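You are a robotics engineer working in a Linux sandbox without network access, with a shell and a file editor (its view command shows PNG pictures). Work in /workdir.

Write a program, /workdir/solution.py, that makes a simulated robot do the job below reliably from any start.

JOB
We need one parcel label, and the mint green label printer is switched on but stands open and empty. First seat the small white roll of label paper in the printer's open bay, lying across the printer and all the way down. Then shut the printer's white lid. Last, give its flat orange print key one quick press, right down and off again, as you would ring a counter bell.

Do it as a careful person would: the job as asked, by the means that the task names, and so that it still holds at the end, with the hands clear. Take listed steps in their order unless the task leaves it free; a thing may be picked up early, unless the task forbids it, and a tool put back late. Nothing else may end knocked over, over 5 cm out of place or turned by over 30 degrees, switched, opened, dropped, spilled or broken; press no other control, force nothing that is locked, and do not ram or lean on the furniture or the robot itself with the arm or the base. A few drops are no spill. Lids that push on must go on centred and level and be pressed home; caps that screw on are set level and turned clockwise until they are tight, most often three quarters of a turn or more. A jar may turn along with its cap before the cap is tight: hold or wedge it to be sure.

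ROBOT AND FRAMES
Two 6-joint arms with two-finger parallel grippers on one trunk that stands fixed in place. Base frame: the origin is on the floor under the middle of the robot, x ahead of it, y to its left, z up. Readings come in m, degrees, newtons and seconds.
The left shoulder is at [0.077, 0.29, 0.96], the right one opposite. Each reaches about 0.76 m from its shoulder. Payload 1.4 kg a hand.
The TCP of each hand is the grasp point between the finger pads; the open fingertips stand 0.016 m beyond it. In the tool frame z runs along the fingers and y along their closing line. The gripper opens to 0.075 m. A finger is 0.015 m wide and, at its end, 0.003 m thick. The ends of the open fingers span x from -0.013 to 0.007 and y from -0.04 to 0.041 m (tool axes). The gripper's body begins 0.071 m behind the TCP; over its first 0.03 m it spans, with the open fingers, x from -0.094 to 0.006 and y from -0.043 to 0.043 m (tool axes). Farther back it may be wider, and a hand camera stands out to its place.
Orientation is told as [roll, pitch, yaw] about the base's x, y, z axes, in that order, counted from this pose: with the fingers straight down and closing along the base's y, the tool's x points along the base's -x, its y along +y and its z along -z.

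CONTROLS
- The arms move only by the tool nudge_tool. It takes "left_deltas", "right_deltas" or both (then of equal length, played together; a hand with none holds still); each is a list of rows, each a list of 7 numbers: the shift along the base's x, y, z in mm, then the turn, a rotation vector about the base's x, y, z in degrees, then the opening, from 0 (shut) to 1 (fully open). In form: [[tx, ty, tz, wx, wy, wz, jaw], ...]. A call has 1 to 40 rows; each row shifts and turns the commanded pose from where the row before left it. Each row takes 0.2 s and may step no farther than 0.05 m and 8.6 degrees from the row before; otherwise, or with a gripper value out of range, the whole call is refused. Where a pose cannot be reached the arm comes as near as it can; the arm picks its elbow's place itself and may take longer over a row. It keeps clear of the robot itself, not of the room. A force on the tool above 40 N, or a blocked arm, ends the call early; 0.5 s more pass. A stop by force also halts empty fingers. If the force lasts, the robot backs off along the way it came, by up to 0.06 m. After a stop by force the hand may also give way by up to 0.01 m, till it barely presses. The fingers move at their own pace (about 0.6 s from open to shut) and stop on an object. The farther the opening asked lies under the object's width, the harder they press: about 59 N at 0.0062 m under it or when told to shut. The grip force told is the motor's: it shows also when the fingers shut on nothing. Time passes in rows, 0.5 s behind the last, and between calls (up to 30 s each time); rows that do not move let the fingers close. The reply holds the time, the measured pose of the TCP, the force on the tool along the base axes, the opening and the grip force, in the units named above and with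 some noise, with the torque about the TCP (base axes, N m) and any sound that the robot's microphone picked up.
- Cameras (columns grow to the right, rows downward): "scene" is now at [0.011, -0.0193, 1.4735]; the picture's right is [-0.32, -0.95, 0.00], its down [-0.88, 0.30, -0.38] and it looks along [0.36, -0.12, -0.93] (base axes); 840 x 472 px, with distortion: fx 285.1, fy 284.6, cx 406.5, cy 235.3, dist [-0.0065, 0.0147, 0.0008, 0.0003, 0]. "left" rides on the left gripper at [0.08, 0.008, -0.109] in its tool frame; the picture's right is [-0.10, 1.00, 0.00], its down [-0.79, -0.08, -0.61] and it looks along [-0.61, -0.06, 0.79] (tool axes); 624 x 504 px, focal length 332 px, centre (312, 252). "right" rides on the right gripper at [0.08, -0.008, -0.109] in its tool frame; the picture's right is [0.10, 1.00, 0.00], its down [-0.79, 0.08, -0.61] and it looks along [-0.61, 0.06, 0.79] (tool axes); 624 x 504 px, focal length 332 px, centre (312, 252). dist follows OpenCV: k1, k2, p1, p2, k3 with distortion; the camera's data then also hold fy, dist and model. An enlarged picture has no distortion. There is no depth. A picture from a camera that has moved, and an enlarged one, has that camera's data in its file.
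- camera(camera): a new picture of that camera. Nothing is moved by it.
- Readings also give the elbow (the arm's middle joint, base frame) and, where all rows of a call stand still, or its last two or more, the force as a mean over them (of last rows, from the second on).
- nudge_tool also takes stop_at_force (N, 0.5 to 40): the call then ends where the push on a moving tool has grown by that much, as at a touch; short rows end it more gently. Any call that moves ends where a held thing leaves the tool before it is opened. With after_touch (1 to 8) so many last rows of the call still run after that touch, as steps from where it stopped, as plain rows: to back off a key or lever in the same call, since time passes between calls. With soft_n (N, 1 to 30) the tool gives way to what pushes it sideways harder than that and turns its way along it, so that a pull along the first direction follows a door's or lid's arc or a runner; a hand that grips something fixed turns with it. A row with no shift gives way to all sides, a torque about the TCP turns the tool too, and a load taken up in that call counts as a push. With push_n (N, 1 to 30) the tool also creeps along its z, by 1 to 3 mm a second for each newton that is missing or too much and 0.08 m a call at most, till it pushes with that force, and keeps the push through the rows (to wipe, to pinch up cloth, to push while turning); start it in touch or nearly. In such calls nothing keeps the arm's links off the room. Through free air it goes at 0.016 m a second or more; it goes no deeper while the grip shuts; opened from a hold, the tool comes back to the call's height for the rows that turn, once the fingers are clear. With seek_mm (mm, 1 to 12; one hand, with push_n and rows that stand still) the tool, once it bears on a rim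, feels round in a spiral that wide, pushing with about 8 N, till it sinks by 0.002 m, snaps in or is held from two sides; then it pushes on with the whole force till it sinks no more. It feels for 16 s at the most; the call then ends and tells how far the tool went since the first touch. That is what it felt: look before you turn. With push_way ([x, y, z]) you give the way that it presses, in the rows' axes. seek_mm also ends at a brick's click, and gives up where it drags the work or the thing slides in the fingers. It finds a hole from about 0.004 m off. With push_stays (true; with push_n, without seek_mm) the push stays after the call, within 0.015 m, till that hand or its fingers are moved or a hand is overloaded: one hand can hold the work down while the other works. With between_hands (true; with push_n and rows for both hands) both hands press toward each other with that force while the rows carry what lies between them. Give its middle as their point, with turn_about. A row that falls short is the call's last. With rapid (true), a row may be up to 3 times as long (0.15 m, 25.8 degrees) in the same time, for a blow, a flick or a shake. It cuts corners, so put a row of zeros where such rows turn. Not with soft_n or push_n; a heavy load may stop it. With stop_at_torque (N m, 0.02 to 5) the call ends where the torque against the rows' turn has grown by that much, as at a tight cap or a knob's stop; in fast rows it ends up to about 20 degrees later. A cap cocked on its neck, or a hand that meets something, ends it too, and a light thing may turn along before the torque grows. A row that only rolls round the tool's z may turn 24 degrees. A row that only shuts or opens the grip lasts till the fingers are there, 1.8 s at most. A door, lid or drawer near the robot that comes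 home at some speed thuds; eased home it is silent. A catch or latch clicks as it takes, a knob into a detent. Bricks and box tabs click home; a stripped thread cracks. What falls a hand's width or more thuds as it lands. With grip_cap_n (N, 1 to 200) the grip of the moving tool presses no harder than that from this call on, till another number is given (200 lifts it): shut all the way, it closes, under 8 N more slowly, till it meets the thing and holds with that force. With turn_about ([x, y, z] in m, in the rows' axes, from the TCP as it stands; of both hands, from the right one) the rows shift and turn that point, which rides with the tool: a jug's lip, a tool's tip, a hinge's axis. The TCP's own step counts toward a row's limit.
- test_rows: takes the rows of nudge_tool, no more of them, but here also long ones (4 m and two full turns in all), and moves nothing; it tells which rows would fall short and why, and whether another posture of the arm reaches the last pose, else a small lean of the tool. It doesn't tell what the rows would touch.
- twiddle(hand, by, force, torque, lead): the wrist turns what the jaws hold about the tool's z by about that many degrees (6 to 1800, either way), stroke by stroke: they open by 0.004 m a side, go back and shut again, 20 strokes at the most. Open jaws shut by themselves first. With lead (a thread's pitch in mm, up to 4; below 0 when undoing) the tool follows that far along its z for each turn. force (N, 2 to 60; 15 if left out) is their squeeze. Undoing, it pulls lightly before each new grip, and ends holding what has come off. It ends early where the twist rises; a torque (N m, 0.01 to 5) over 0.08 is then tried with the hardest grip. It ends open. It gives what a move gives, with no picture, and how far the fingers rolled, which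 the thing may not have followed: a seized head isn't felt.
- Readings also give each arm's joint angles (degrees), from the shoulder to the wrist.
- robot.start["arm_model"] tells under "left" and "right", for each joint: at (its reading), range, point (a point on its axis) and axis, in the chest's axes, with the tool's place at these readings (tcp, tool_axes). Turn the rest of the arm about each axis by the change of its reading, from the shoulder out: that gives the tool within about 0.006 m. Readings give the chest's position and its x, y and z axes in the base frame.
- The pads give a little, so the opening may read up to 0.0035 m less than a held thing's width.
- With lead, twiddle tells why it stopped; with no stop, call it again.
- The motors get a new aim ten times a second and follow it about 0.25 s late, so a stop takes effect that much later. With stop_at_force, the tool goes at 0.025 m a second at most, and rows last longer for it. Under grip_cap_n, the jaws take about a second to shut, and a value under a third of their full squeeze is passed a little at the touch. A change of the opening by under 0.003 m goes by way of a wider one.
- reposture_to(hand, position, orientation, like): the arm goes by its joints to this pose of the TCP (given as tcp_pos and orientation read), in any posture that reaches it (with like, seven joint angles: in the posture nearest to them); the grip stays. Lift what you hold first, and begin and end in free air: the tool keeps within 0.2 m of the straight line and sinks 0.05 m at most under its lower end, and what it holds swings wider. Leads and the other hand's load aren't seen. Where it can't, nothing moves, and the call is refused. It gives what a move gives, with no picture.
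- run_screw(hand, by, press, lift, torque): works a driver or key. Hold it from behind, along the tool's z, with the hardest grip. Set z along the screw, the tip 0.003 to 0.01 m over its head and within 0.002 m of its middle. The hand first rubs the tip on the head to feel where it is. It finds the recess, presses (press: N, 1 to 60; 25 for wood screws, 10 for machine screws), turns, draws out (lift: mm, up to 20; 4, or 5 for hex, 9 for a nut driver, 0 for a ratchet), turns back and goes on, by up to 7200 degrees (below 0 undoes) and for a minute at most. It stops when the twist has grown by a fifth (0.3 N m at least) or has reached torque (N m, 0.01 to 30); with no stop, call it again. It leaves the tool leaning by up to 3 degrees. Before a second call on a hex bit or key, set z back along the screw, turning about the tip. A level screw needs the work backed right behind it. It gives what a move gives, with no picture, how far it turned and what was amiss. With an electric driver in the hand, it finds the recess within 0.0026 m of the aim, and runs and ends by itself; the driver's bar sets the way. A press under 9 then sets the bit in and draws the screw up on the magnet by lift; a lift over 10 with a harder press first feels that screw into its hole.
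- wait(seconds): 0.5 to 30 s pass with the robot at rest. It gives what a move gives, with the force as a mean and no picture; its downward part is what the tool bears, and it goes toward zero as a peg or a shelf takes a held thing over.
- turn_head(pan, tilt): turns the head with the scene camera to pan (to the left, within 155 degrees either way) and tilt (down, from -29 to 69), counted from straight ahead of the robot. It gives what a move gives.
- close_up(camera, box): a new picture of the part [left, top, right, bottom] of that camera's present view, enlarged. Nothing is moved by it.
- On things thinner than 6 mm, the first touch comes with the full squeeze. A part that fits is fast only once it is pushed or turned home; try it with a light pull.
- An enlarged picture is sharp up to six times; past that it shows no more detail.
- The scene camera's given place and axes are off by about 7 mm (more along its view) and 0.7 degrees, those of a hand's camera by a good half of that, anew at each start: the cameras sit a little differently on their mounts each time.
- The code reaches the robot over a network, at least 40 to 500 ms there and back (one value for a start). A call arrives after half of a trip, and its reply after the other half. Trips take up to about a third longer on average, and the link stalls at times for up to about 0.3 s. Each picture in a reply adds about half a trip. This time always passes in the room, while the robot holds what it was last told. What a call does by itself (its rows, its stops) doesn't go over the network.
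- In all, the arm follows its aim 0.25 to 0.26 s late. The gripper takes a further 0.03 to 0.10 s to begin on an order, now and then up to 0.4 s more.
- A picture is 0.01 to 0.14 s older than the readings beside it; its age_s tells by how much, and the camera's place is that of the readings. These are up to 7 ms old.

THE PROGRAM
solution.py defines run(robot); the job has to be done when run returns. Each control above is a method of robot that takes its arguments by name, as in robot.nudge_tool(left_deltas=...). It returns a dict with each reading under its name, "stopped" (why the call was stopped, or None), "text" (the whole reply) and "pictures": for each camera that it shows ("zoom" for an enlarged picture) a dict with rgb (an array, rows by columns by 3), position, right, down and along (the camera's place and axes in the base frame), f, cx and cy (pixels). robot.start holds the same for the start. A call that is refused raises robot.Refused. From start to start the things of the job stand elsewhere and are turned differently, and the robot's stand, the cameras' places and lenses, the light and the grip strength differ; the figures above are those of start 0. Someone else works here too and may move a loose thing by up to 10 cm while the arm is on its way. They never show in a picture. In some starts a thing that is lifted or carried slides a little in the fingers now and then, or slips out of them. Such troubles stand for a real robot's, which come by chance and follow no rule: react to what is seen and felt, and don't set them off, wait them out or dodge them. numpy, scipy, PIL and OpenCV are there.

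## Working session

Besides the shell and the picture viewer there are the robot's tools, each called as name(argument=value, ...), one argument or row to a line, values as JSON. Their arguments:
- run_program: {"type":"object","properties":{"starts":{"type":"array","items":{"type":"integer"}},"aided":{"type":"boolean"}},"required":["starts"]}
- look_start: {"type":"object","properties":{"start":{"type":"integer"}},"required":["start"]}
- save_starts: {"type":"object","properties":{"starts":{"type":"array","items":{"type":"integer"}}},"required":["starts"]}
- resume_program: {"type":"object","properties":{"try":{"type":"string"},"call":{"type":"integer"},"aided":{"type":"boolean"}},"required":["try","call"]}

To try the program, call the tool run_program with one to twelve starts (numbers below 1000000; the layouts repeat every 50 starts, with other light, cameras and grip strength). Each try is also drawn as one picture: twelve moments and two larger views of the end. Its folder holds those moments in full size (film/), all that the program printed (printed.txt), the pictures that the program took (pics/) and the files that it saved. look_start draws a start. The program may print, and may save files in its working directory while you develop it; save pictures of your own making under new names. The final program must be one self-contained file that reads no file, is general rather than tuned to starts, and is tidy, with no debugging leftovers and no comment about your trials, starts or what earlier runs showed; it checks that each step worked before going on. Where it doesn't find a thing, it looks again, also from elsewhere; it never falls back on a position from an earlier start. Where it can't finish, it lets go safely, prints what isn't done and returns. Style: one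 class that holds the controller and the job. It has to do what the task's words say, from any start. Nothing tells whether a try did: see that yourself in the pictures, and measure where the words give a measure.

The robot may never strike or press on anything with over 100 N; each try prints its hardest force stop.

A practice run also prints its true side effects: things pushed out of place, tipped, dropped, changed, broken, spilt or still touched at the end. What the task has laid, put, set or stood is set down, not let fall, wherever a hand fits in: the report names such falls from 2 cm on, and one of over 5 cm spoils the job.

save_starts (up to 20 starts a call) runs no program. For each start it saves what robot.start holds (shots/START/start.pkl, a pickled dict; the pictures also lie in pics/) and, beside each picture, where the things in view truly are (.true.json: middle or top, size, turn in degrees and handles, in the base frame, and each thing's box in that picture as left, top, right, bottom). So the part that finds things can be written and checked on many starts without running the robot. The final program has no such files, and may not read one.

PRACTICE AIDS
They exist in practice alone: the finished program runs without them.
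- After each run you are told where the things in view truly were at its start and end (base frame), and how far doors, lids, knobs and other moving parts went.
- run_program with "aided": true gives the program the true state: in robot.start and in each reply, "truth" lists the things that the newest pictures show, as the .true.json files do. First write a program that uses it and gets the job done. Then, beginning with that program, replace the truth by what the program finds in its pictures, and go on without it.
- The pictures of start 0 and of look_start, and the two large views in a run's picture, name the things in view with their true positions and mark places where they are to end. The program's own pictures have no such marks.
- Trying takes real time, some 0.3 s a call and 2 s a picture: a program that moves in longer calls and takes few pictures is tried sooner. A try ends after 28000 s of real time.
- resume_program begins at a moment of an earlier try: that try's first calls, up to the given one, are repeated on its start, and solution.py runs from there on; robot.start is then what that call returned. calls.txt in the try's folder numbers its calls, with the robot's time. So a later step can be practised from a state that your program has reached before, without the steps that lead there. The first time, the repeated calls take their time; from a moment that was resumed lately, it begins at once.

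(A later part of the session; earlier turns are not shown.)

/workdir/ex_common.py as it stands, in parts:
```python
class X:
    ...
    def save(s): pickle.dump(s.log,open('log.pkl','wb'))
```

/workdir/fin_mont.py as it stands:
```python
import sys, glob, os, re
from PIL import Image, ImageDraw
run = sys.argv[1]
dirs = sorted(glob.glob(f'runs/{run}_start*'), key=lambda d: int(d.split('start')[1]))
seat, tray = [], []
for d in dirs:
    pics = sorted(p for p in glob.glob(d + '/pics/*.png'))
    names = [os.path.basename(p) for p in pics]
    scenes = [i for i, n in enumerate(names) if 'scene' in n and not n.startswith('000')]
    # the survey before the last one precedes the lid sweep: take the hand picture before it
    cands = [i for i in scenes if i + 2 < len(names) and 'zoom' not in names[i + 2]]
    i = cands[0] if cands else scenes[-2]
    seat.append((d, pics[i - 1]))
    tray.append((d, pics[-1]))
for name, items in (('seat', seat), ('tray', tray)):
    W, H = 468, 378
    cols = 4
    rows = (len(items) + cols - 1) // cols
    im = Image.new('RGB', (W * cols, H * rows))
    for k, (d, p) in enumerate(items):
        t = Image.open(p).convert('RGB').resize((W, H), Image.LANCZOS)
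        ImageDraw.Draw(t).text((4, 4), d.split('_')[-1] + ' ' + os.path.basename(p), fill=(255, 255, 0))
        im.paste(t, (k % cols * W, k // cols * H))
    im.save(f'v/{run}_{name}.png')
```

View /workdir/v/071_seat.png

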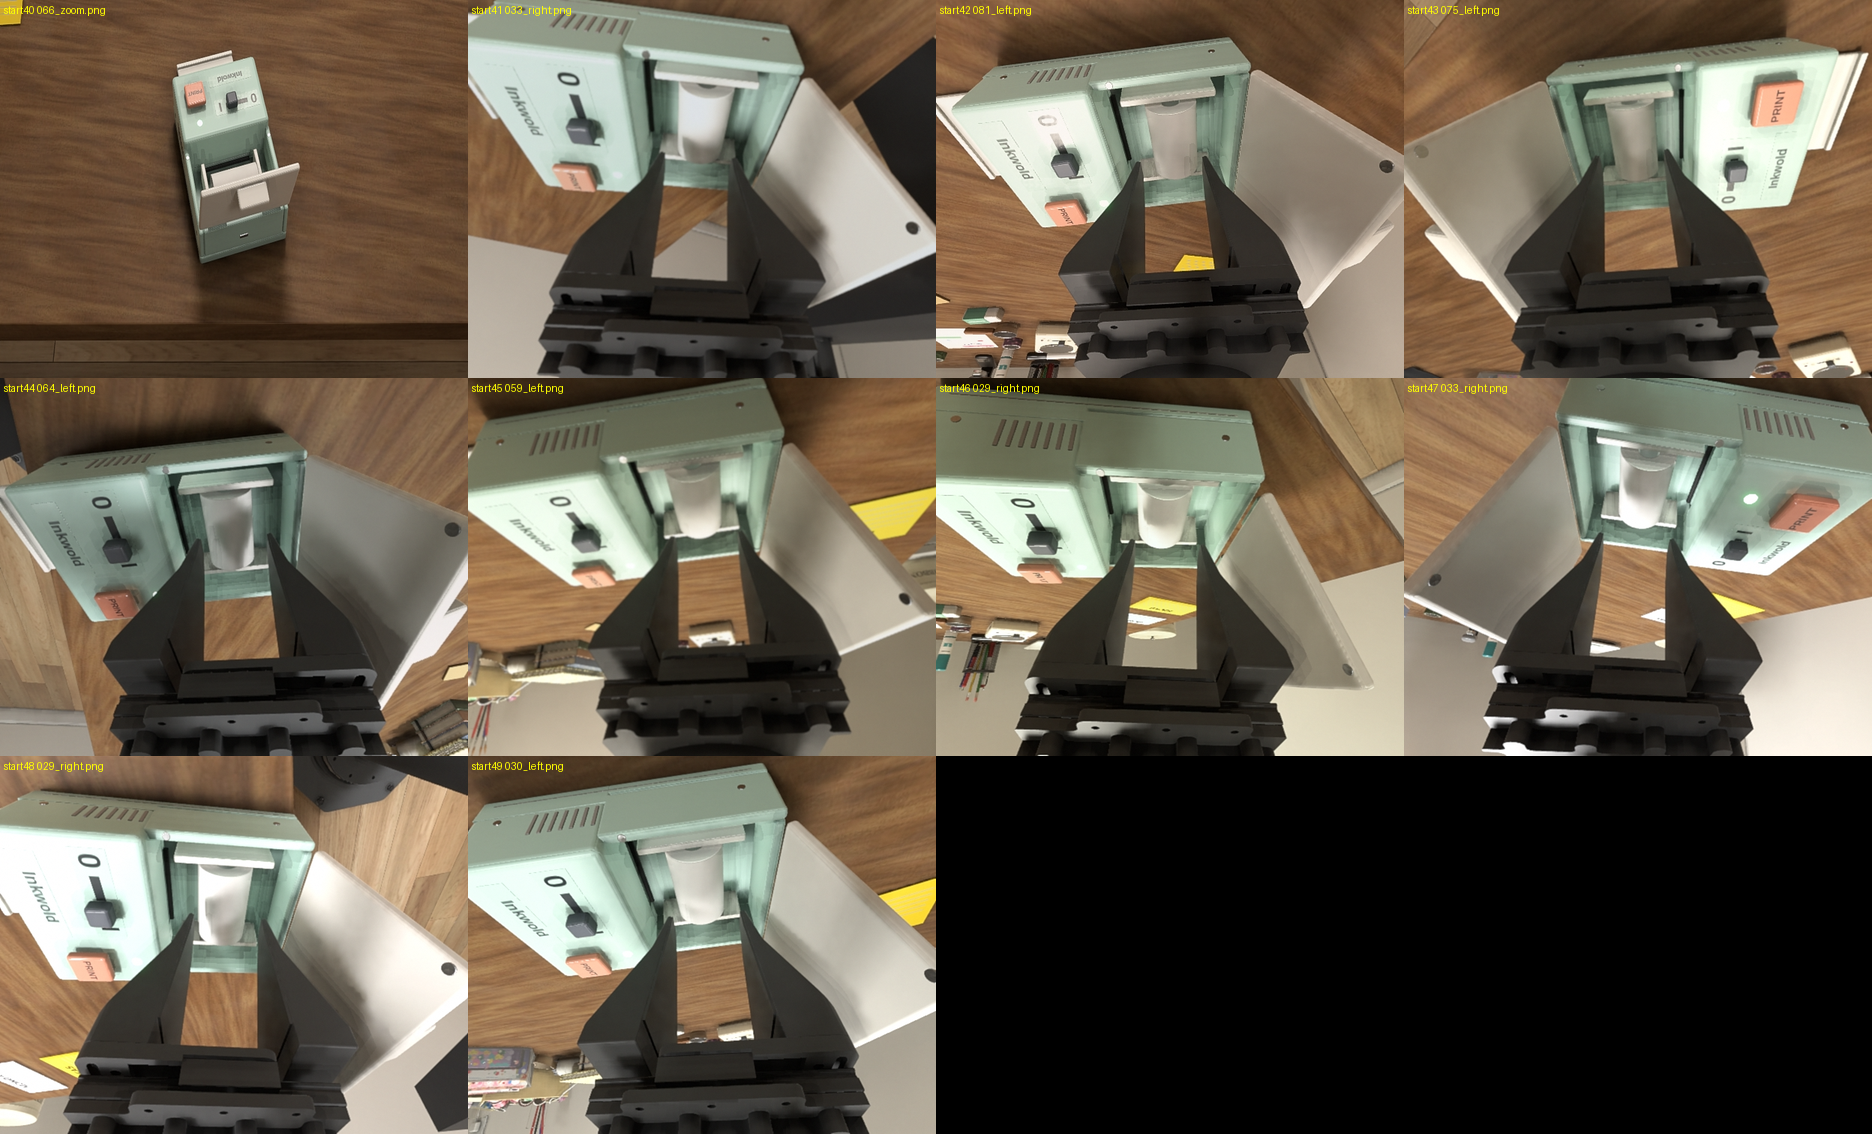

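View /workdir/v/071_tray.png

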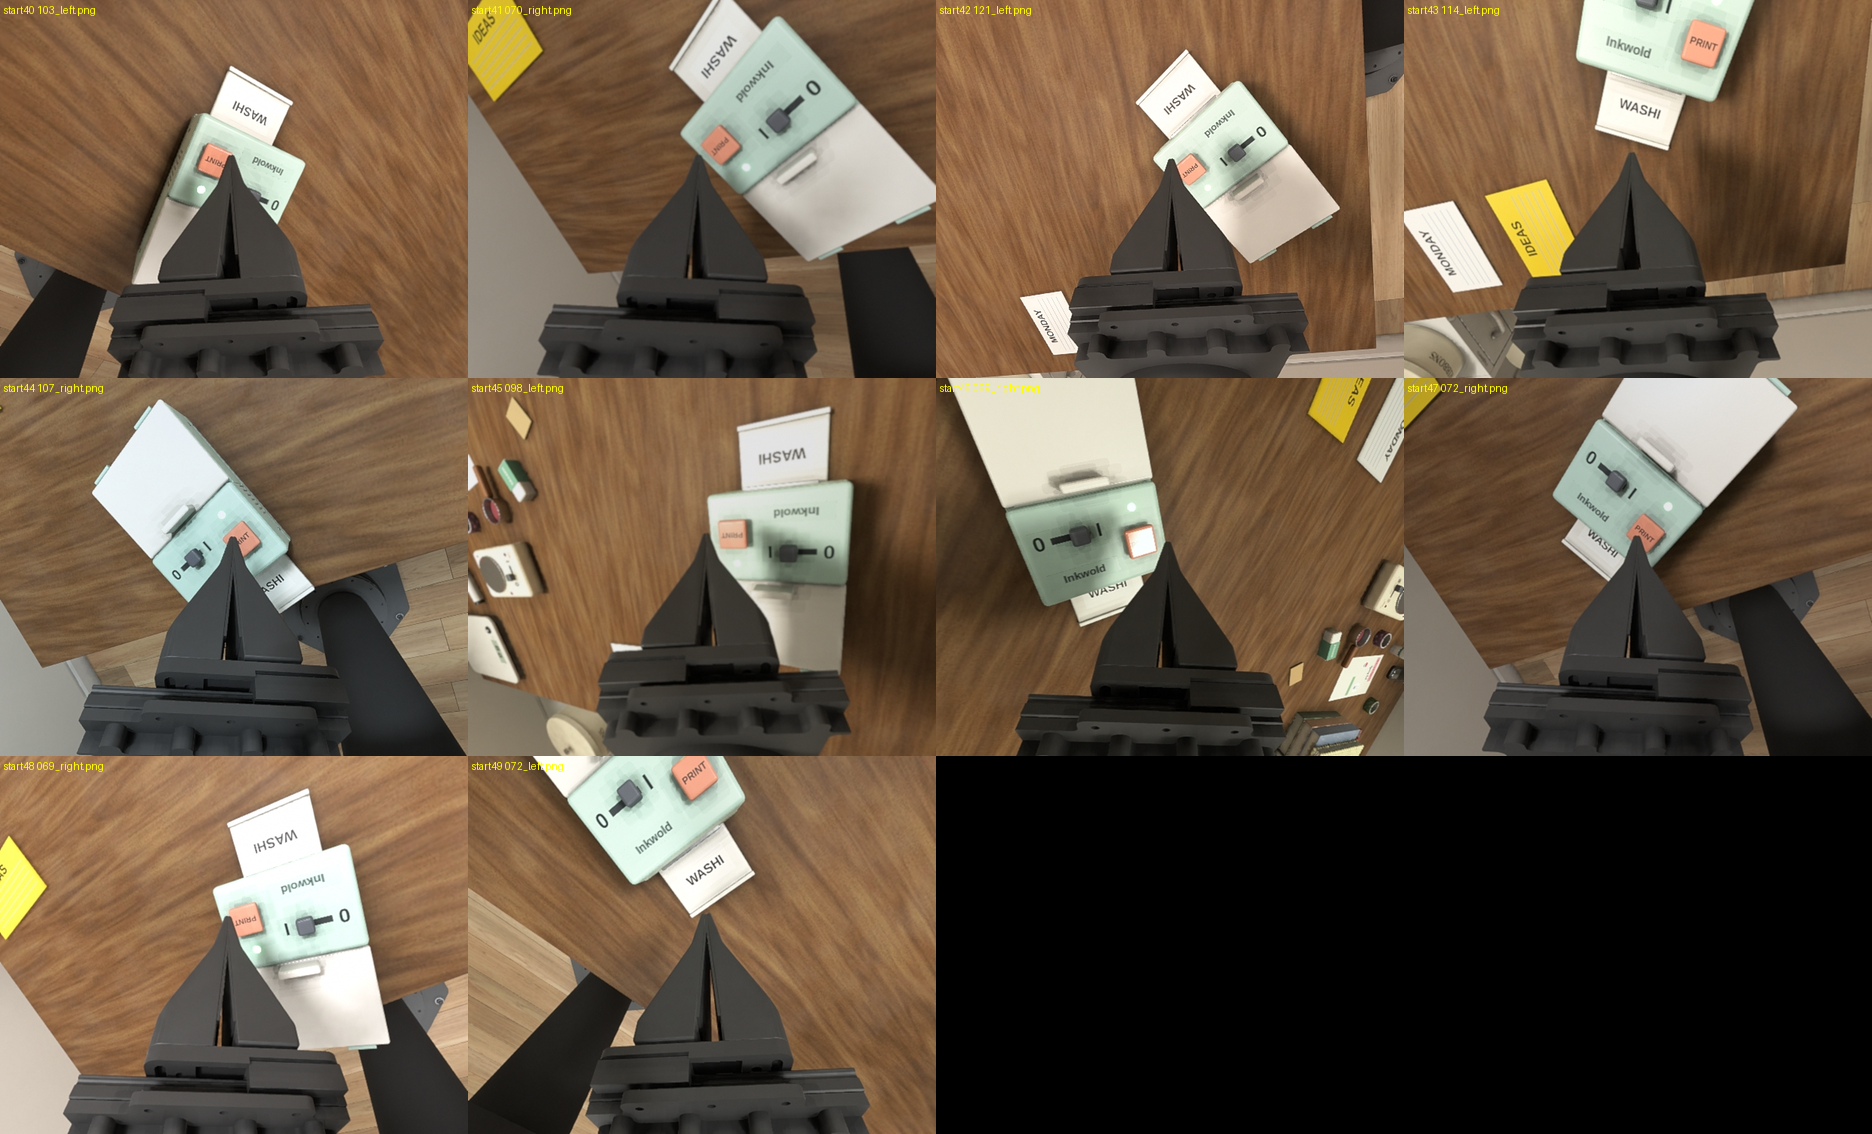

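```bash
cd /workdir && python3 - <<'EOF'
from PIL import Image, ImageDraw
items = [('071_start40','052_right'),('071_start40','054_right'),('071_start40','059_right'),('071_start40','066_zoom'),
('071_start42','037_left'),('071_start42','042_left'),('071_start42','052_zoom'),('071_start42','032_zoom'),
('071_start43','005_zoom'),('071_start43','008_left'),('071_start43','010_left'),('071_start43','018_zoom')]
W,H=468,378
im=Image.new('RGB',(W*4,H*3))
for k,(d,p) in enumerate(items):
    t=Image.open(f'runs/{d}/pics/{p}.png').convert('RGB')
    if (d,p)==('071_start40','066_zoom'):
        w,h=t.size; t=t.crop((int(w*.33),int(h*.28),int(w*.7),int(h*.68)))
    t=t.resize((W,H),Image.LANCZOS)
    ImageDraw.Draw(t).text((4,4),d+' '+p,fill=(255,255,0))
    im.paste(t,(k%4*W,k//4*H))
im.save('v/071_detail.png')
EOF
```

```text
(no output)
```

View /workdir/v/071_detail.png

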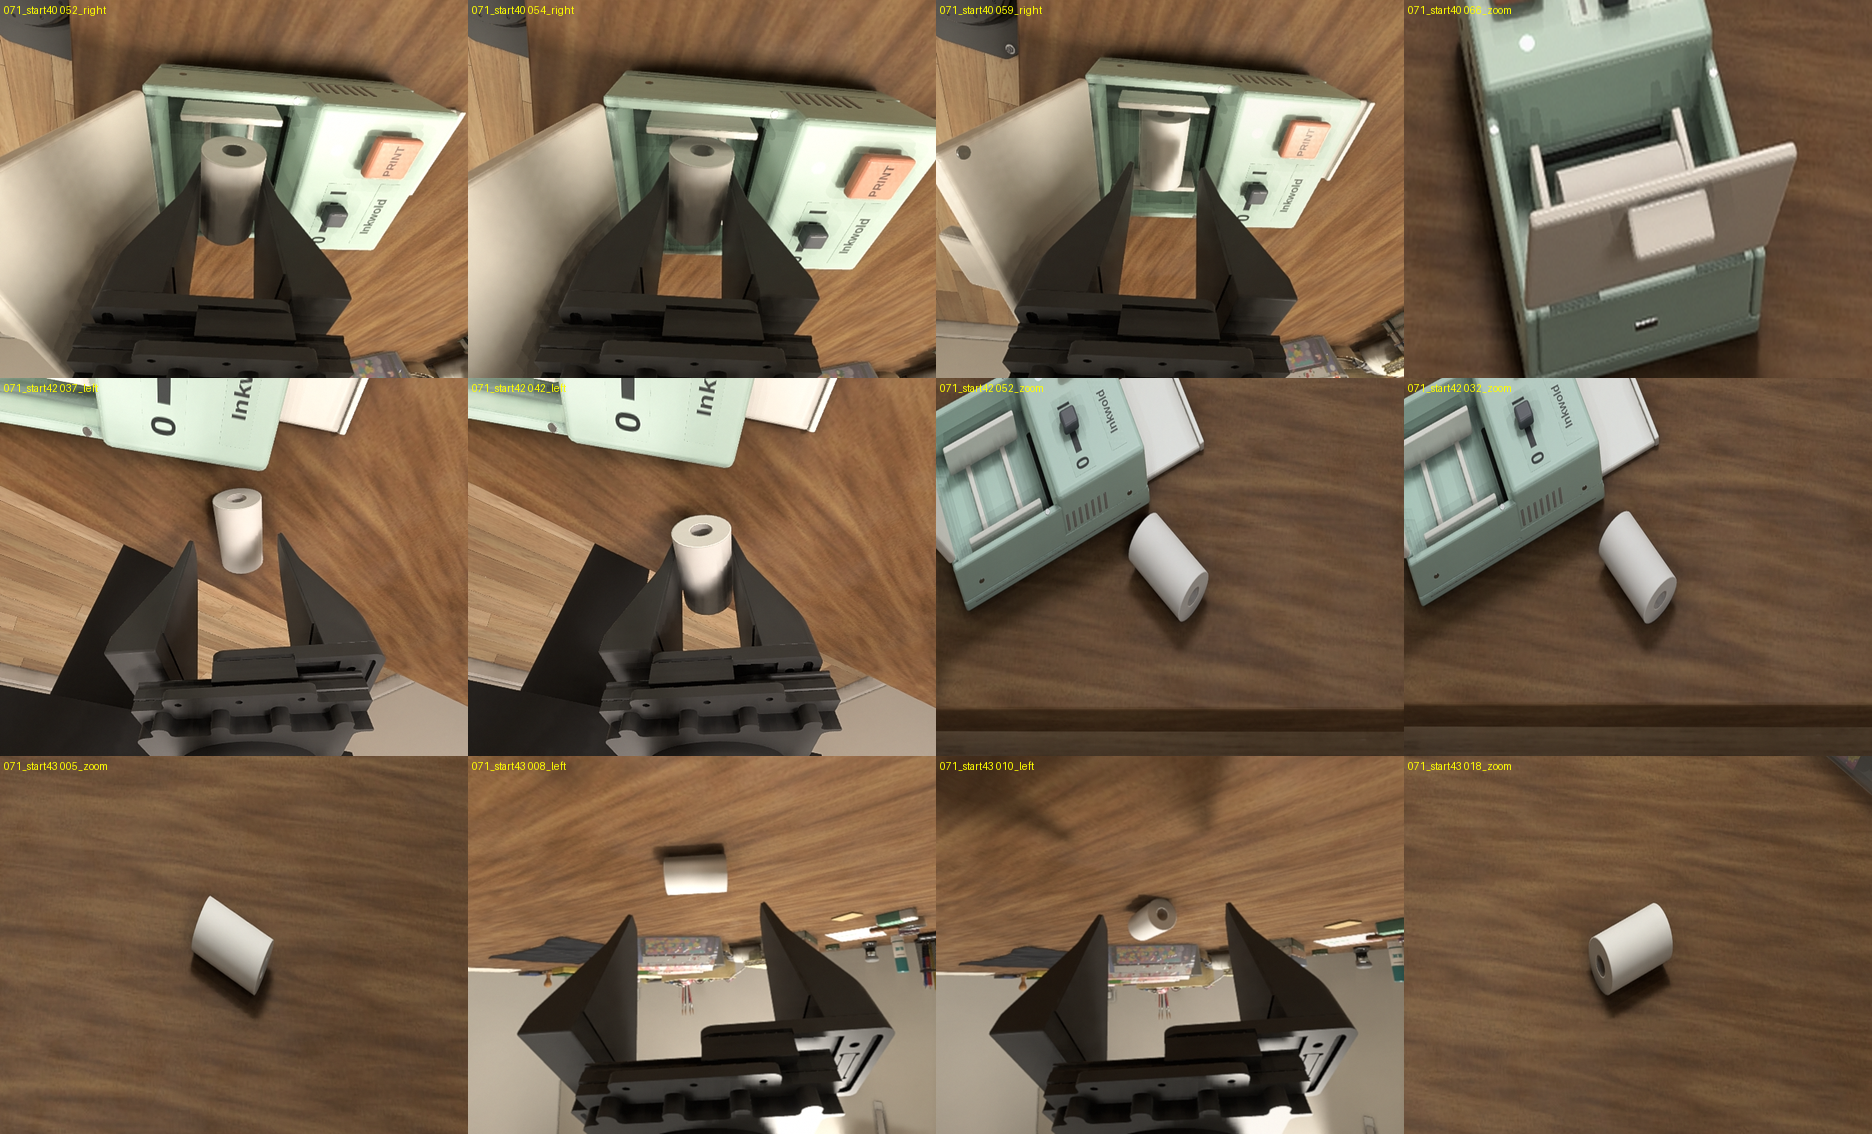

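run_program(
  starts=[90,91,92,93,94,95,96,97,98,99,175,176],
  aided=false,
)

```text
start 90: the program ran to its end; ended at 145 s after 88 calls; force stops 0; side effects: none; picture: runs/072_start90/film.png
truly, at the start (base frame, m): thermal label roll middle [0.585, -0.288, 0.766], turned 168.0 degrees; printer roll bay top [0.504, -0.007, 0.762], turned 104.0 degrees; printer roll lid middle [0.452, -0.02, 0.846], turned to 105.0 degrees (shut 0.0, open 105.0); print key middle [0.572, 0.039, 0.813], slid to -0.0 (shut 0.0, open 0.002); printer power switch middle [0.567, -0.004, 0.813], slid to 0.012 (shut 0.0, open 0.012); label printer middle [0.561, 0.007, 0.779], turned 104.0 degrees
truly, at the end (base frame, m): printer roll bay top [0.504, -0.007, 0.762], turned 104.0 degrees; printer roll lid middle [0.502, -0.007, 0.802], turned to -0.0 degrees (shut 0.0, open 105.0); print key middle [0.572, 0.039, 0.814], slid to -0.0 (shut 0.0, open 0.002)
truly, parts that move: printer roll lid turns from 0 (shut) to 105 (open) degrees: 105 at the start, -0 to 105 on the way, -0 at the end; print key slides from 0 (shut) to 2 (open) mm: -0 at the start, -0 to -0 on the way, -0 at the end; printer power switch slides from 0 (shut) to 12 (open) mm: 12 at the start, 12 to 12 on the way, 12 at the end

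start 91: the program ran to its end; ended at 124 s after 82 calls; force stops 0; side effects: none; picture: runs/072_start91/film.png
truly, at the start (base frame, m): thermal label roll middle [0.579, -0.244, 0.766], turned -174.0 degrees; printer roll lid middle [0.398, 0.016, 0.846], turned to 105.0 degrees (shut 0.0, open 105.0); print key middle [0.504, 0.096, 0.813], slid to -0.0 (shut 0.0, open 0.002); printer power switch middle [0.507, 0.054, 0.813], slid to 0.012 (shut 0.0, open 0.012); label printer middle [0.499, 0.063, 0.779], turned 115.0 degrees
truly, at the end (base frame, m): printer roll bay top [0.446, 0.039, 0.762], turned 115.0 degrees; printer roll lid middle [0.445, 0.038, 0.802], turned to -0.0 degrees (shut 0.0, open 105.0); print key middle [0.504, 0.096, 0.814], slid to -0.0 (shut 0.0, open 0.002)
truly, parts that move: printer roll lid turns from 0 (shut) to 105 (open) degrees: 105 at the start, -0 to 105 on the way, -0 at the end; print key slides from 0 (shut) to 2 (open) mm: -0 at the start, -0 to -0 on the way, -0 at the end; printer power switch slides from 0 (shut) to 12 (open) mm: 12 at the start, 12 to 12 on the way, 12 at the end
Setback: the roll is not where it was.

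start 92: the program ran to its end; ended at 135 s after 83 calls; force stops 0; side effects: none; picture: runs/072_start92/film.png
truly, at the start (base frame, m): thermal label roll middle [0.598, -0.119, 0.766], turned -14.0 degrees; printer roll bay top [0.467, 0.18, 0.762], turned 26.0 degrees; printer roll lid middle [0.443, 0.227, 0.846], turned to 105.0 degrees (shut 0.0, open 105.0); print key middle [0.526, 0.123, 0.813], slid to -0.0 (shut 0.0, open 0.002); printer power switch middle [0.484, 0.119, 0.813], slid to 0.012 (shut 0.0, open 0.012); label printer middle [0.493, 0.127, 0.779], turned 26.0 degrees
truly, at the end (base frame, m): printer roll bay top [0.467, 0.18, 0.762], turned 26.0 degrees; printer roll lid middle [0.466, 0.181, 0.802], turned to -0.0 degrees (shut 0.0, open 105.0); print key middle [0.526, 0.123, 0.814], slid to -0.0 (shut 0.0, open 0.002); printer power switch middle [0.484, 0.119, 0.813], slid to 0.012 (shut 0.0, open 0.012); label printer middle [0.493, 0.127, 0.779], turned 26.0 degrees
truly, parts that move: printer roll lid turns from 0 (shut) to 105 (open) degrees: 105 at the start, -0 to 105 on the way, -0 at the end; print key slides from 0 (shut) to 2 (open) mm: -0 at the start, -0 to -0 on the way, -0 at the end; printer power switch slides from 0 (shut) to 12 (open) mm: 12 at the start, 12 to 12 on the way, 12 at the end

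start 93: the program ran to its end; ended at 98 s after 62 calls; force stops 0; side effects: none; picture: runs/072_start93/film.png
truly, at the start (base frame, m): thermal label roll middle [0.506, -0.155, 0.766], turned 58.0 degrees; printer roll bay top [0.427, 0.113, 0.762], turned 151.0 degrees; printer roll lid middle [0.401, 0.067, 0.846], turned to 105.0 degrees (shut 0.0, open 105.0); print key middle [0.441, 0.194, 0.813], slid to -0.0 (shut 0.0, open 0.002); printer power switch middle [0.468, 0.161, 0.813], slid to 0.012 (shut 0.0, open 0.012); label printer middle [0.456, 0.164, 0.779], turned 151.0 degrees; index card middle [0.64, 0.34, 0.751], turned -87.0 degrees
truly, at the end (base frame, m): printer roll bay top [0.427, 0.113, 0.762], turned 151.0 degrees; printer roll lid middle [0.427, 0.112, 0.802], turned to -0.0 degrees (shut 0.0, open 105.0); print key middle [0.441, 0.194, 0.814], slid to -0.0 (shut 0.0, open 0.002); printer power switch middle [0.468, 0.161, 0.813], slid to 0.012 (shut 0.0, open 0.012); label printer middle [0.456, 0.164, 0.779], turned 151.0 degrees
truly, parts that move: printer roll lid turns from 0 (shut) to 105 (open) degrees: 105 at the start, -0 to 105 on the way, -0 at the end; print key slides from 0 (shut) to 2 (open) mm: -0 at the start, -0 to -0 on the way, -0 at the end; printer power switch slides from 0 (shut) to 12 (open) mm: 12 at the start, 12 to 12 on the way, 12 at the end

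start 94: the program ran to its end; ended at 143 s after 84 calls; force stops 0; side effects: none; picture: runs/072_start94/film.png
truly, at the start (base frame, m): thermal label roll middle [0.555, -0.285, 0.766], turned -169.0 degrees; printer roll bay top [0.49, 0.114, 0.762], turned -71.0 degrees; printer roll lid middle [0.54, 0.131, 0.846], turned to 105.0 degrees (shut 0.0, open 105.0); print key middle [0.427, 0.062, 0.813], slid to -0.0 (shut 0.0, open 0.002); printer power switch middle [0.428, 0.104, 0.813], slid to 0.012 (shut 0.0, open 0.012); label printer middle [0.435, 0.094, 0.779], turned -71.0 degrees
truly, at the end (base frame, m): thermal label roll middle [0.492, 0.115, 0.778], turned 109.0 degrees; printer roll bay top [0.49, 0.113, 0.762], turned -71.0 degrees; printer roll lid middle [0.491, 0.114, 0.802], turned to -0.0 degrees (shut 0.0, open 105.0); print key middle [0.427, 0.061, 0.814], slid to -0.0 (shut 0.0, open 0.002); printer power switch middle [0.428, 0.104, 0.813], slid to 0.012 (shut 0.0, open 0.012)
truly, parts that move: printer roll lid turns from 0 (shut) to 105 (open) degrees: 105 at the start, -0 to 105 on the way, -0 at the end; print key slides from 0 (shut) to 2 (open) mm: -0 at the start, -0 to -0 on the way, -0 at the end; printer power switch slides from 0 (shut) to 12 (open) mm: 12 at the start, 12 to 12 on the way, 12 at the end; wax warmer switch slides from 0 (shut) to 12 (open) mm: 0 at the start, 0 to 0 on the way, 0 at the end

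start 95: the program ran to its end; ended at 131 s after 80 calls; force stops 0; side effects: none; picture: runs/072_start95/film.png
truly, at the start (base frame, m): thermal label roll middle [0.501, -0.128, 0.766], turned 125.0 degrees; printer roll bay top [0.573, 0.195, 0.762], turned -5.0 degrees; printer roll lid middle [0.578, 0.248, 0.846], turned to 105.0 degrees (shut 0.0, open 105.0); print key middle [0.594, 0.116, 0.813], slid to -0.0 (shut 0.0, open 0.002); printer power switch middle [0.555, 0.134, 0.813], slid to 0.012 (shut 0.0, open 0.012); label printer middle [0.568, 0.136, 0.779], turned -5.0 degrees
truly, at the end (base frame, m): printer roll lid middle [0.573, 0.196, 0.802], turned to -0.0 degrees (shut 0.0, open 105.0); print key middle [0.594, 0.115, 0.814], slid to -0.0 (shut 0.0, open 0.002)
truly, parts that move: printer roll lid turns from 0 (shut) to 105 (open) degrees: 105 at the start, -0 to 105 on the way, -0 at the end; print key slides from 0 (shut) to 2 (open) mm: -0 at the start, -0 to -0 on the way, -0 at the end; printer power switch slides from 0 (shut) to 12 (open) mm: 12 at the start, 12 to 12 on the way, 12 at the end; wax warmer switch slides from 0 (shut) to 12 (open) mm: 0 at the start, 0 to 0 on the way, 0 at the end

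start 96: the program ran to its end; ended at 129 s after 67 calls; force stops 0; side effects: none; picture: runs/072_start96/film.png
truly, at the start (base frame, m): thermal label roll middle [0.535, -0.119, 0.766], turned 167.0 degrees; printer roll bay top [0.481, 0.075, 0.762], turned 34.0 degrees; printer roll lid middle [0.451, 0.119, 0.846], turned to 105.0 degrees (shut 0.0, open 105.0); print key middle [0.547, 0.027, 0.813], slid to -0.0 (shut 0.0, open 0.002); printer power switch middle [0.506, 0.017, 0.813], slid to 0.012 (shut 0.0, open 0.012); label printer middle [0.514, 0.027, 0.779], turned 34.0 degrees
truly, at the end (base frame, m): printer roll bay top [0.481, 0.075, 0.762], turned 34.0 degrees; printer roll lid middle [0.48, 0.077, 0.802], turned to -0.0 degrees (shut 0.0, open 105.0); print key middle [0.547, 0.027, 0.814], slid to -0.0 (shut 0.0, open 0.002)
truly, parts that move: printer roll lid turns from 0 (shut) to 105 (open) degrees: 105 at the start, -0 to 105 on the way, -0 at the end; print key slides from 0 (shut) to 2 (open) mm: -0 at the start, -0 to -0 on the way, -0 at the end; printer power switch slides from 0 (shut) to 12 (open) mm: 12 at the start, 12 to 12 on the way, 12 at the end
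Setback: the roll is not where it was.

start 97: the program ran to its end; ended at 149 s after 82 calls; force stops 0; side effects: none; picture: runs/072_start97/film.png
truly, at the start (base frame, m): thermal label roll middle [0.423, -0.19, 0.766], turned -51.0 degrees; printer roll bay top [0.509, 0.023, 0.762], turned -155.0 degrees; printer roll lid middle [0.532, -0.025, 0.846], turned to 105.0 degrees (shut 0.0, open 105.0); print key middle [0.45, 0.08, 0.813], slid to -0.0 (shut 0.0, open 0.002); printer power switch middle [0.493, 0.084, 0.813], slid to 0.012 (shut 0.0, open 0.012); label printer middle [0.484, 0.076, 0.779], turned -155.0 degrees
truly, at the end (base frame, m): thermal label roll middle [0.512, 0.023, 0.778], turned 25.0 degrees; printer roll bay top [0.509, 0.023, 0.762], turned -155.0 degrees; printer roll lid middle [0.509, 0.022, 0.802], turned to -0.0 degrees (shut 0.0, open 105.0); print key middle [0.451, 0.081, 0.814], slid to -0.0 (shut 0.0, open 0.002)
truly, parts that move: printer roll lid turns from 0 (shut) to 105 (open) degrees: 105 at the start, -0 to 105 on the way, -0 at the end; print key slides from 0 (shut) to 2 (open) mm: -0 at the start, -0 to -0 on the way, -0 at the end; printer power switch slides from 0 (shut) to 12 (open) mm: 12 at the start, 12 to 12 on the way, 12 at the end
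Setback: the roll does not go in between its guides.

start 98: the program ran to its end; ended at 131 s after 68 calls; force stops 0; side effects: none; picture: runs/072_start98/film.png
truly, at the start (base frame, m): thermal label roll middle [0.529, -0.181, 0.766], turned 65.0 degrees; printer roll bay top [0.405, 0.002, 0.762], turned 74.0 degrees; printer roll lid middle [0.354, 0.017, 0.846], turned to 105.0 degrees (shut 0.0, open 105.0); print key middle [0.487, 0.007, 0.813], slid to -0.0 (shut 0.0, open 0.002); printer power switch middle [0.461, -0.027, 0.813], slid to 0.012 (shut 0.0, open 0.012); label printer middle [0.461, -0.015, 0.779], turned 74.0 degrees
truly, at the end (base frame, m): thermal label roll middle [0.406, 0.002, 0.778], turned 74.0 degrees; printer roll bay top [0.405, 0.002, 0.762], turned 74.0 degrees; printer roll lid middle [0.404, 0.002, 0.802], turned to -0.0 degrees (shut 0.0, open 105.0); print key middle [0.487, 0.007, 0.814], slid to -0.0 (shut 0.0, open 0.002)
truly, parts that move: printer roll lid turns from 0 (shut) to 105 (open) degrees: 105 at the start, -0 to 105 on the way, -0 at the end; print key slides from 0 (shut) to 2 (open) mm: -0 at the start, -0 to -0 on the way, -0 at the end; printer power switch slides from 0 (shut) to 12 (open) mm: 12 at the start, 12 to 12 on the way, 12 at the end
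Setback: the roll is not where it was.

start 99: the program ran to its end; ended at 106 s after 59 calls; force stops 0; side effects: none; picture: runs/072_start99/film.png
truly, at the start (base frame, m): thermal label roll middle [0.434, -0.088, 0.766], turned 7.0 degrees; printer roll bay top [0.543, 0.158, 0.762], turned -14.0 degrees; printer roll lid middle [0.556, 0.209, 0.846], turned to 105.0 degrees (shut 0.0, open 105.0); print key middle [0.551, 0.076, 0.813], slid to -0.0 (shut 0.0, open 0.002); printer power switch middle [0.516, 0.101, 0.813], slid to 0.012 (shut 0.0, open 0.012); label printer middle [0.528, 0.101, 0.779], turned -14.0 degrees
truly, at the end (base frame, m): printer roll lid middle [0.543, 0.159, 0.802], turned to -0.0 degrees (shut 0.0, open 105.0); print key middle [0.551, 0.076, 0.814], slid to -0.0 (shut 0.0, open 0.002)
truly, parts that move: printer roll lid turns from 0 (shut) to 105 (open) degrees: 105 at the start, -0 to 105 on the way, -0 at the end; print key slides from 0 (shut) to 2 (open) mm: -0 at the start, -0 to -0 on the way, -0 at the end; printer power switch slides from 0 (shut) to 12 (open) mm: 12 at the start, 12 to 12 on the way, 12 at the end

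start 175: the program ran to its end; ended at 147 s after 85 calls; force stops 0; side effects: none; picture: runs/072_start175/film.png
truly, at the start (base frame, m): thermal label roll middle [0.588, -0.148, 0.766], turned -97.0 degrees; printer roll bay top [0.487, 0.069, 0.762], turned 121.0 degrees; printer roll lid middle [0.441, 0.042, 0.846], turned to 105.0 degrees (shut 0.0, open 105.0); print key middle [0.538, 0.133, 0.813], slid to -0.0 (shut 0.0, open 0.002); printer power switch middle [0.546, 0.091, 0.813], slid to 0.012 (shut 0.0, open 0.012); label printer middle [0.537, 0.099, 0.779], turned 121.0 degrees
truly, at the end (base frame, m): printer roll bay top [0.487, 0.069, 0.762], turned 121.0 degrees; printer roll lid middle [0.485, 0.069, 0.802], turned to -0.0 degrees (shut 0.0, open 105.0); print key middle [0.538, 0.133, 0.814], slid to -0.0 (shut 0.0, open 0.002)
truly, parts that move: printer roll lid turns from 0 (shut) to 105 (open) degrees: 105 at the start, -0 to 105 on the way, -0 at the end; print key slides from 0 (shut) to 2 (open) mm: -0 at the start, -0 to -0 on the way, -0 at the end; printer power switch slides from 0 (shut) to 12 (open) mm: 12 at the start, 12 to 12 on the way, 12 at the end

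start 176: the program ran to its end; ended at 136 s after 84 calls; force stops 0; side effects: none; picture: runs/072_start176/film.png
truly, at the start (base frame, m): thermal label roll middle [0.547, -0.177, 0.766], turned 27.0 degrees; printer roll bay top [0.614, 0.094, 0.762], turned -27.0 degrees; printer roll lid middle [0.638, 0.142, 0.846], turned to 105.0 degrees (shut 0.0, open 105.0); print key middle [0.603, 0.013, 0.813], slid to -0.0 (shut 0.0, open 0.002); printer power switch middle [0.575, 0.045, 0.813], slid to 0.012 (shut 0.0, open 0.012); label printer middle [0.587, 0.042, 0.779], turned -27.0 degrees
truly, at the end (base frame, m): printer roll bay top [0.614, 0.095, 0.762], turned -27.0 degrees; printer roll lid middle [0.614, 0.096, 0.802], turned to -0.0 degrees (shut 0.0, open 105.0); print key middle [0.603, 0.013, 0.814], slid to -0.0 (shut 0.0, open 0.002)
truly, parts that move: printer roll lid turns from 0 (shut) to 105 (open) degrees: 105 at the start, -0 to 105 on the way, -0 at the end; print key slides from 0 (shut) to 2 (open) mm: -0 at the start, -0 to -0 on the way, -0 at the end; printer power switch slides from 0 (shut) to 12 (open) mm: 12 at the start, 12 to 12 on the way, 12 at the end; wax warmer switch slides from 0 (shut) to 12 (open) mm: 0 at the start, 0 to 0 on the way, 0 at the end
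The print key clicked more than once: it may have bounced.
```

```bash
cd /workdir && python3 fin_mont.py 072; ls runs/072_start176/pics | grep png | tail -8; tail -18 runs/072_start176/calls.txt; ls x*.py toy*.py; sed -n 1,80p p9_dev.py
```

```text
066_left.png
078_scene.png
079_zoom.png
082_left.png
085_left.png
089_left.png
096_left.png
101_right.png
67 104.1 s camera
68 107.8 s nudge_tool
69 109.4 s nudge_tool
70 109.5 s camera
71 110.3 s nudge_tool
72 111.1 s nudge_tool
73 111.2 s camera
74 112.1 s nudge_tool
75 112.8 s nudge_tool
76 115.0 s nudge_tool
77 116.2 s nudge_tool
78 119.8 s wait
79 120.0 s camera
80 125.1 s nudge_tool
81 126.2 s nudge_tool
82 130.8 s nudge_tool
83 130.9 s camera
84 136.0 s nudge_tool
toy.py
toy10.py
toy2.py
toy3.py
toy4.py
toy5.py
toy6.py
toy7.py
toy8.py
toy9.py
x1.py
x2.py
x3.py
x4.py
x5.py
x6.py
xb.py
xd.py
xg.py
xh.py
xr.py
xs.py


import pickle as _pk, time as _tm
np.set_printoptions(precision=1, suppress=True, linewidth=170)
_Base = LabelJob
_LOG = []
_lines = ['']
_truth = {}
def _say(*a):
    _lines.append(' '.join(map(str, a)))
_print = print
def print(*a):
    _say('!!', *a)
_best_fit = best_fit
def best_fit(*a, **k):
    f = _best_fit(*a, **k); _lines[-1] += f' <{f.match:.2f}/{f.count}>'; return f
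_inked = shows_label
def shows_label(v, p):
    s = _inked(v, p); _say('INK', s); return s
class _Robot:
    def __init__(s, r): s.r, s.start, s.Refused = r, r.start, r.Refused
    def __getattr__(s, n):
        def call(**k):
            out = getattr(s.r, n)(**k)
            if n in ('camera', 'close_up'):
                t = out.get('truth') or []
                _truth.clear(); _truth.update({x['name']: x for x in (t['things'] if isinstance(t, dict) else t)})
            return out
        return call
class LabelJob(_Base):
    def follow(self, hand, poses, **o):
        before = self.aim[hand]
        try: super().follow(hand, poses, **o)
        finally:
            r = self.reading; t = self.tool(hand); p = poses[-1]
            _LOG.append(dict(kind='move', hand=hand, start=before, poses=np.array(poses), tool=t, opts=o, reading={k: v for k, v in r.items() if k != 'pictures'}))
            extra = [l[:110] for l in r['text'].split('\n') if not l.startswith(('left_', 'right_', 'chest', 'head', 'time', 'left joints', 'right joints', 'stops so far', 'stopped in'))]
            _say(f"  t{r['time_s']} {hand[0]} n{len(poses)} d", np.round((p[:3, 3] - before[:3, 3]) * 1e3).astype(int), 'Fz', r[hand + '_ft_force'][2], 'op', r[hand + '_opening'], 'e', round(r[hand + '_joint angles'][3]), (r['stopped'] or '')[:90], extra or '')
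    def steer(self, hand, poses, *a, **k):
        m = super().steer(hand, poses, *a, **k); _lines[-1] += ' miss ' + str(m * 1e3); return m
    def zoom(self, *a, **k):
        v = super().zoom(*a, **k); self._log(v, 'zoom', None); return v
    def head_views(self, *a):
        for v in super().head_views(*a):
            self._log(v, 'head', None); yield v
    def _log(self, v, hand, tool):
        _LOG.append(dict(kind='view', hand=hand, camera=v.camera, focal=v.focal, centre=v.centre, rgb=cv2.imencode('.png', v.rgb.round().astype(np.uint8))[1], clear=cv2.imencode('.png', v.clear)[1], tool=tool, grip=self.grip if hand == self.holder else None, lid=self.lid, t=self.reading['time_s'], printer=self.printer, truth=dict(_truth), opening=self.reading.get(hand + '_opening')))
        _say('view', sum(l['kind'] == 'view' for l in _LOG) - 1, hand, round(self.mount_match.get(hand, 0), 2) or '')
    def hand_view(self, hand):
        v = super().hand_view(hand); self._log(v, hand, self.tool(hand)); return v
    def note(self, what, f, show=True, **k):
        _LOG.append(dict(kind=what, pose=f, **k))
        if show: _lines[-1] += f' {what} {f[:3, 3] * 1e3} y{heading(f):.1f} {np.degrees(f[2, :2])}'
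    def true_roll(self):
        if 'thermal label roll' in _truth and 'printer roll bay' in _truth:
            b = _truth['printer roll bay']; d = np.array(_truth['thermal label roll']['centre']) - (*b['top'][:2], 0.75)
            y = b['yaw'] - 90; y += 180 * round((heading(self.printer) - y) / 180)
            return 'true ' + str(turn(Z, -y) @ d * 1e3)
        return ''
    def see_printer(self, hand, *a, **k):
        super().see_printer(hand, *a, **k); f = self.printer; self.note('printer', f)
        if hand != self.holder: _lines[-1] += ' tip ' + str(carry(inverse(f) @ self.tool(hand), FINGERTIP[None])[0] * 1e3)
    def see_roll(self, *a, **k):
        f = super().see_roll(*a, **k); self.note('roll', f); return f
    def see_roll_on_printer(self, *a, **k):
        f = super().see_roll_on_printer(*a, **k)
        if f is not None: self.note('seated', f, False, printer=self.printer); g = inverse(self.printer) @ f; _say('    BAY', g[:3, 3] * 1e3, np.degrees(g[[0, 2], 0]), self.seated, self.true_roll())
        return f
    def see_grip(self, hand, *a, **k):
        r = super().see_grip(hand, *a, **k); self.note('grip', self.grip); _lines[-1] += '' if r else ' UNSEEN'
        f = inverse(self.printer) @ self.tool(hand) @ self.grip; _say('    ROLL', f[:3, 3] * 1e3, np.degrees(f[[0, 2], 0]), self.true_roll()); return r
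    def survey(self, *a, **k):
        super().survey(*a, **k); self.note('head printer', self.printer, lid=self.lid); _lines[-1] += f' lid {self.lid}'
    def spot_roll(self, *a, **k):
        f = super().spot_roll(*a, **k)
        if f is not None: self.note('head roll', f)
        return f
def _wrap(name):
    def f(self, *a, **k):
        _say('==', name, *[x for x in a if isinstance(x, (str, int))]); return getattr(_Base, name)(self, *a, **k)
```

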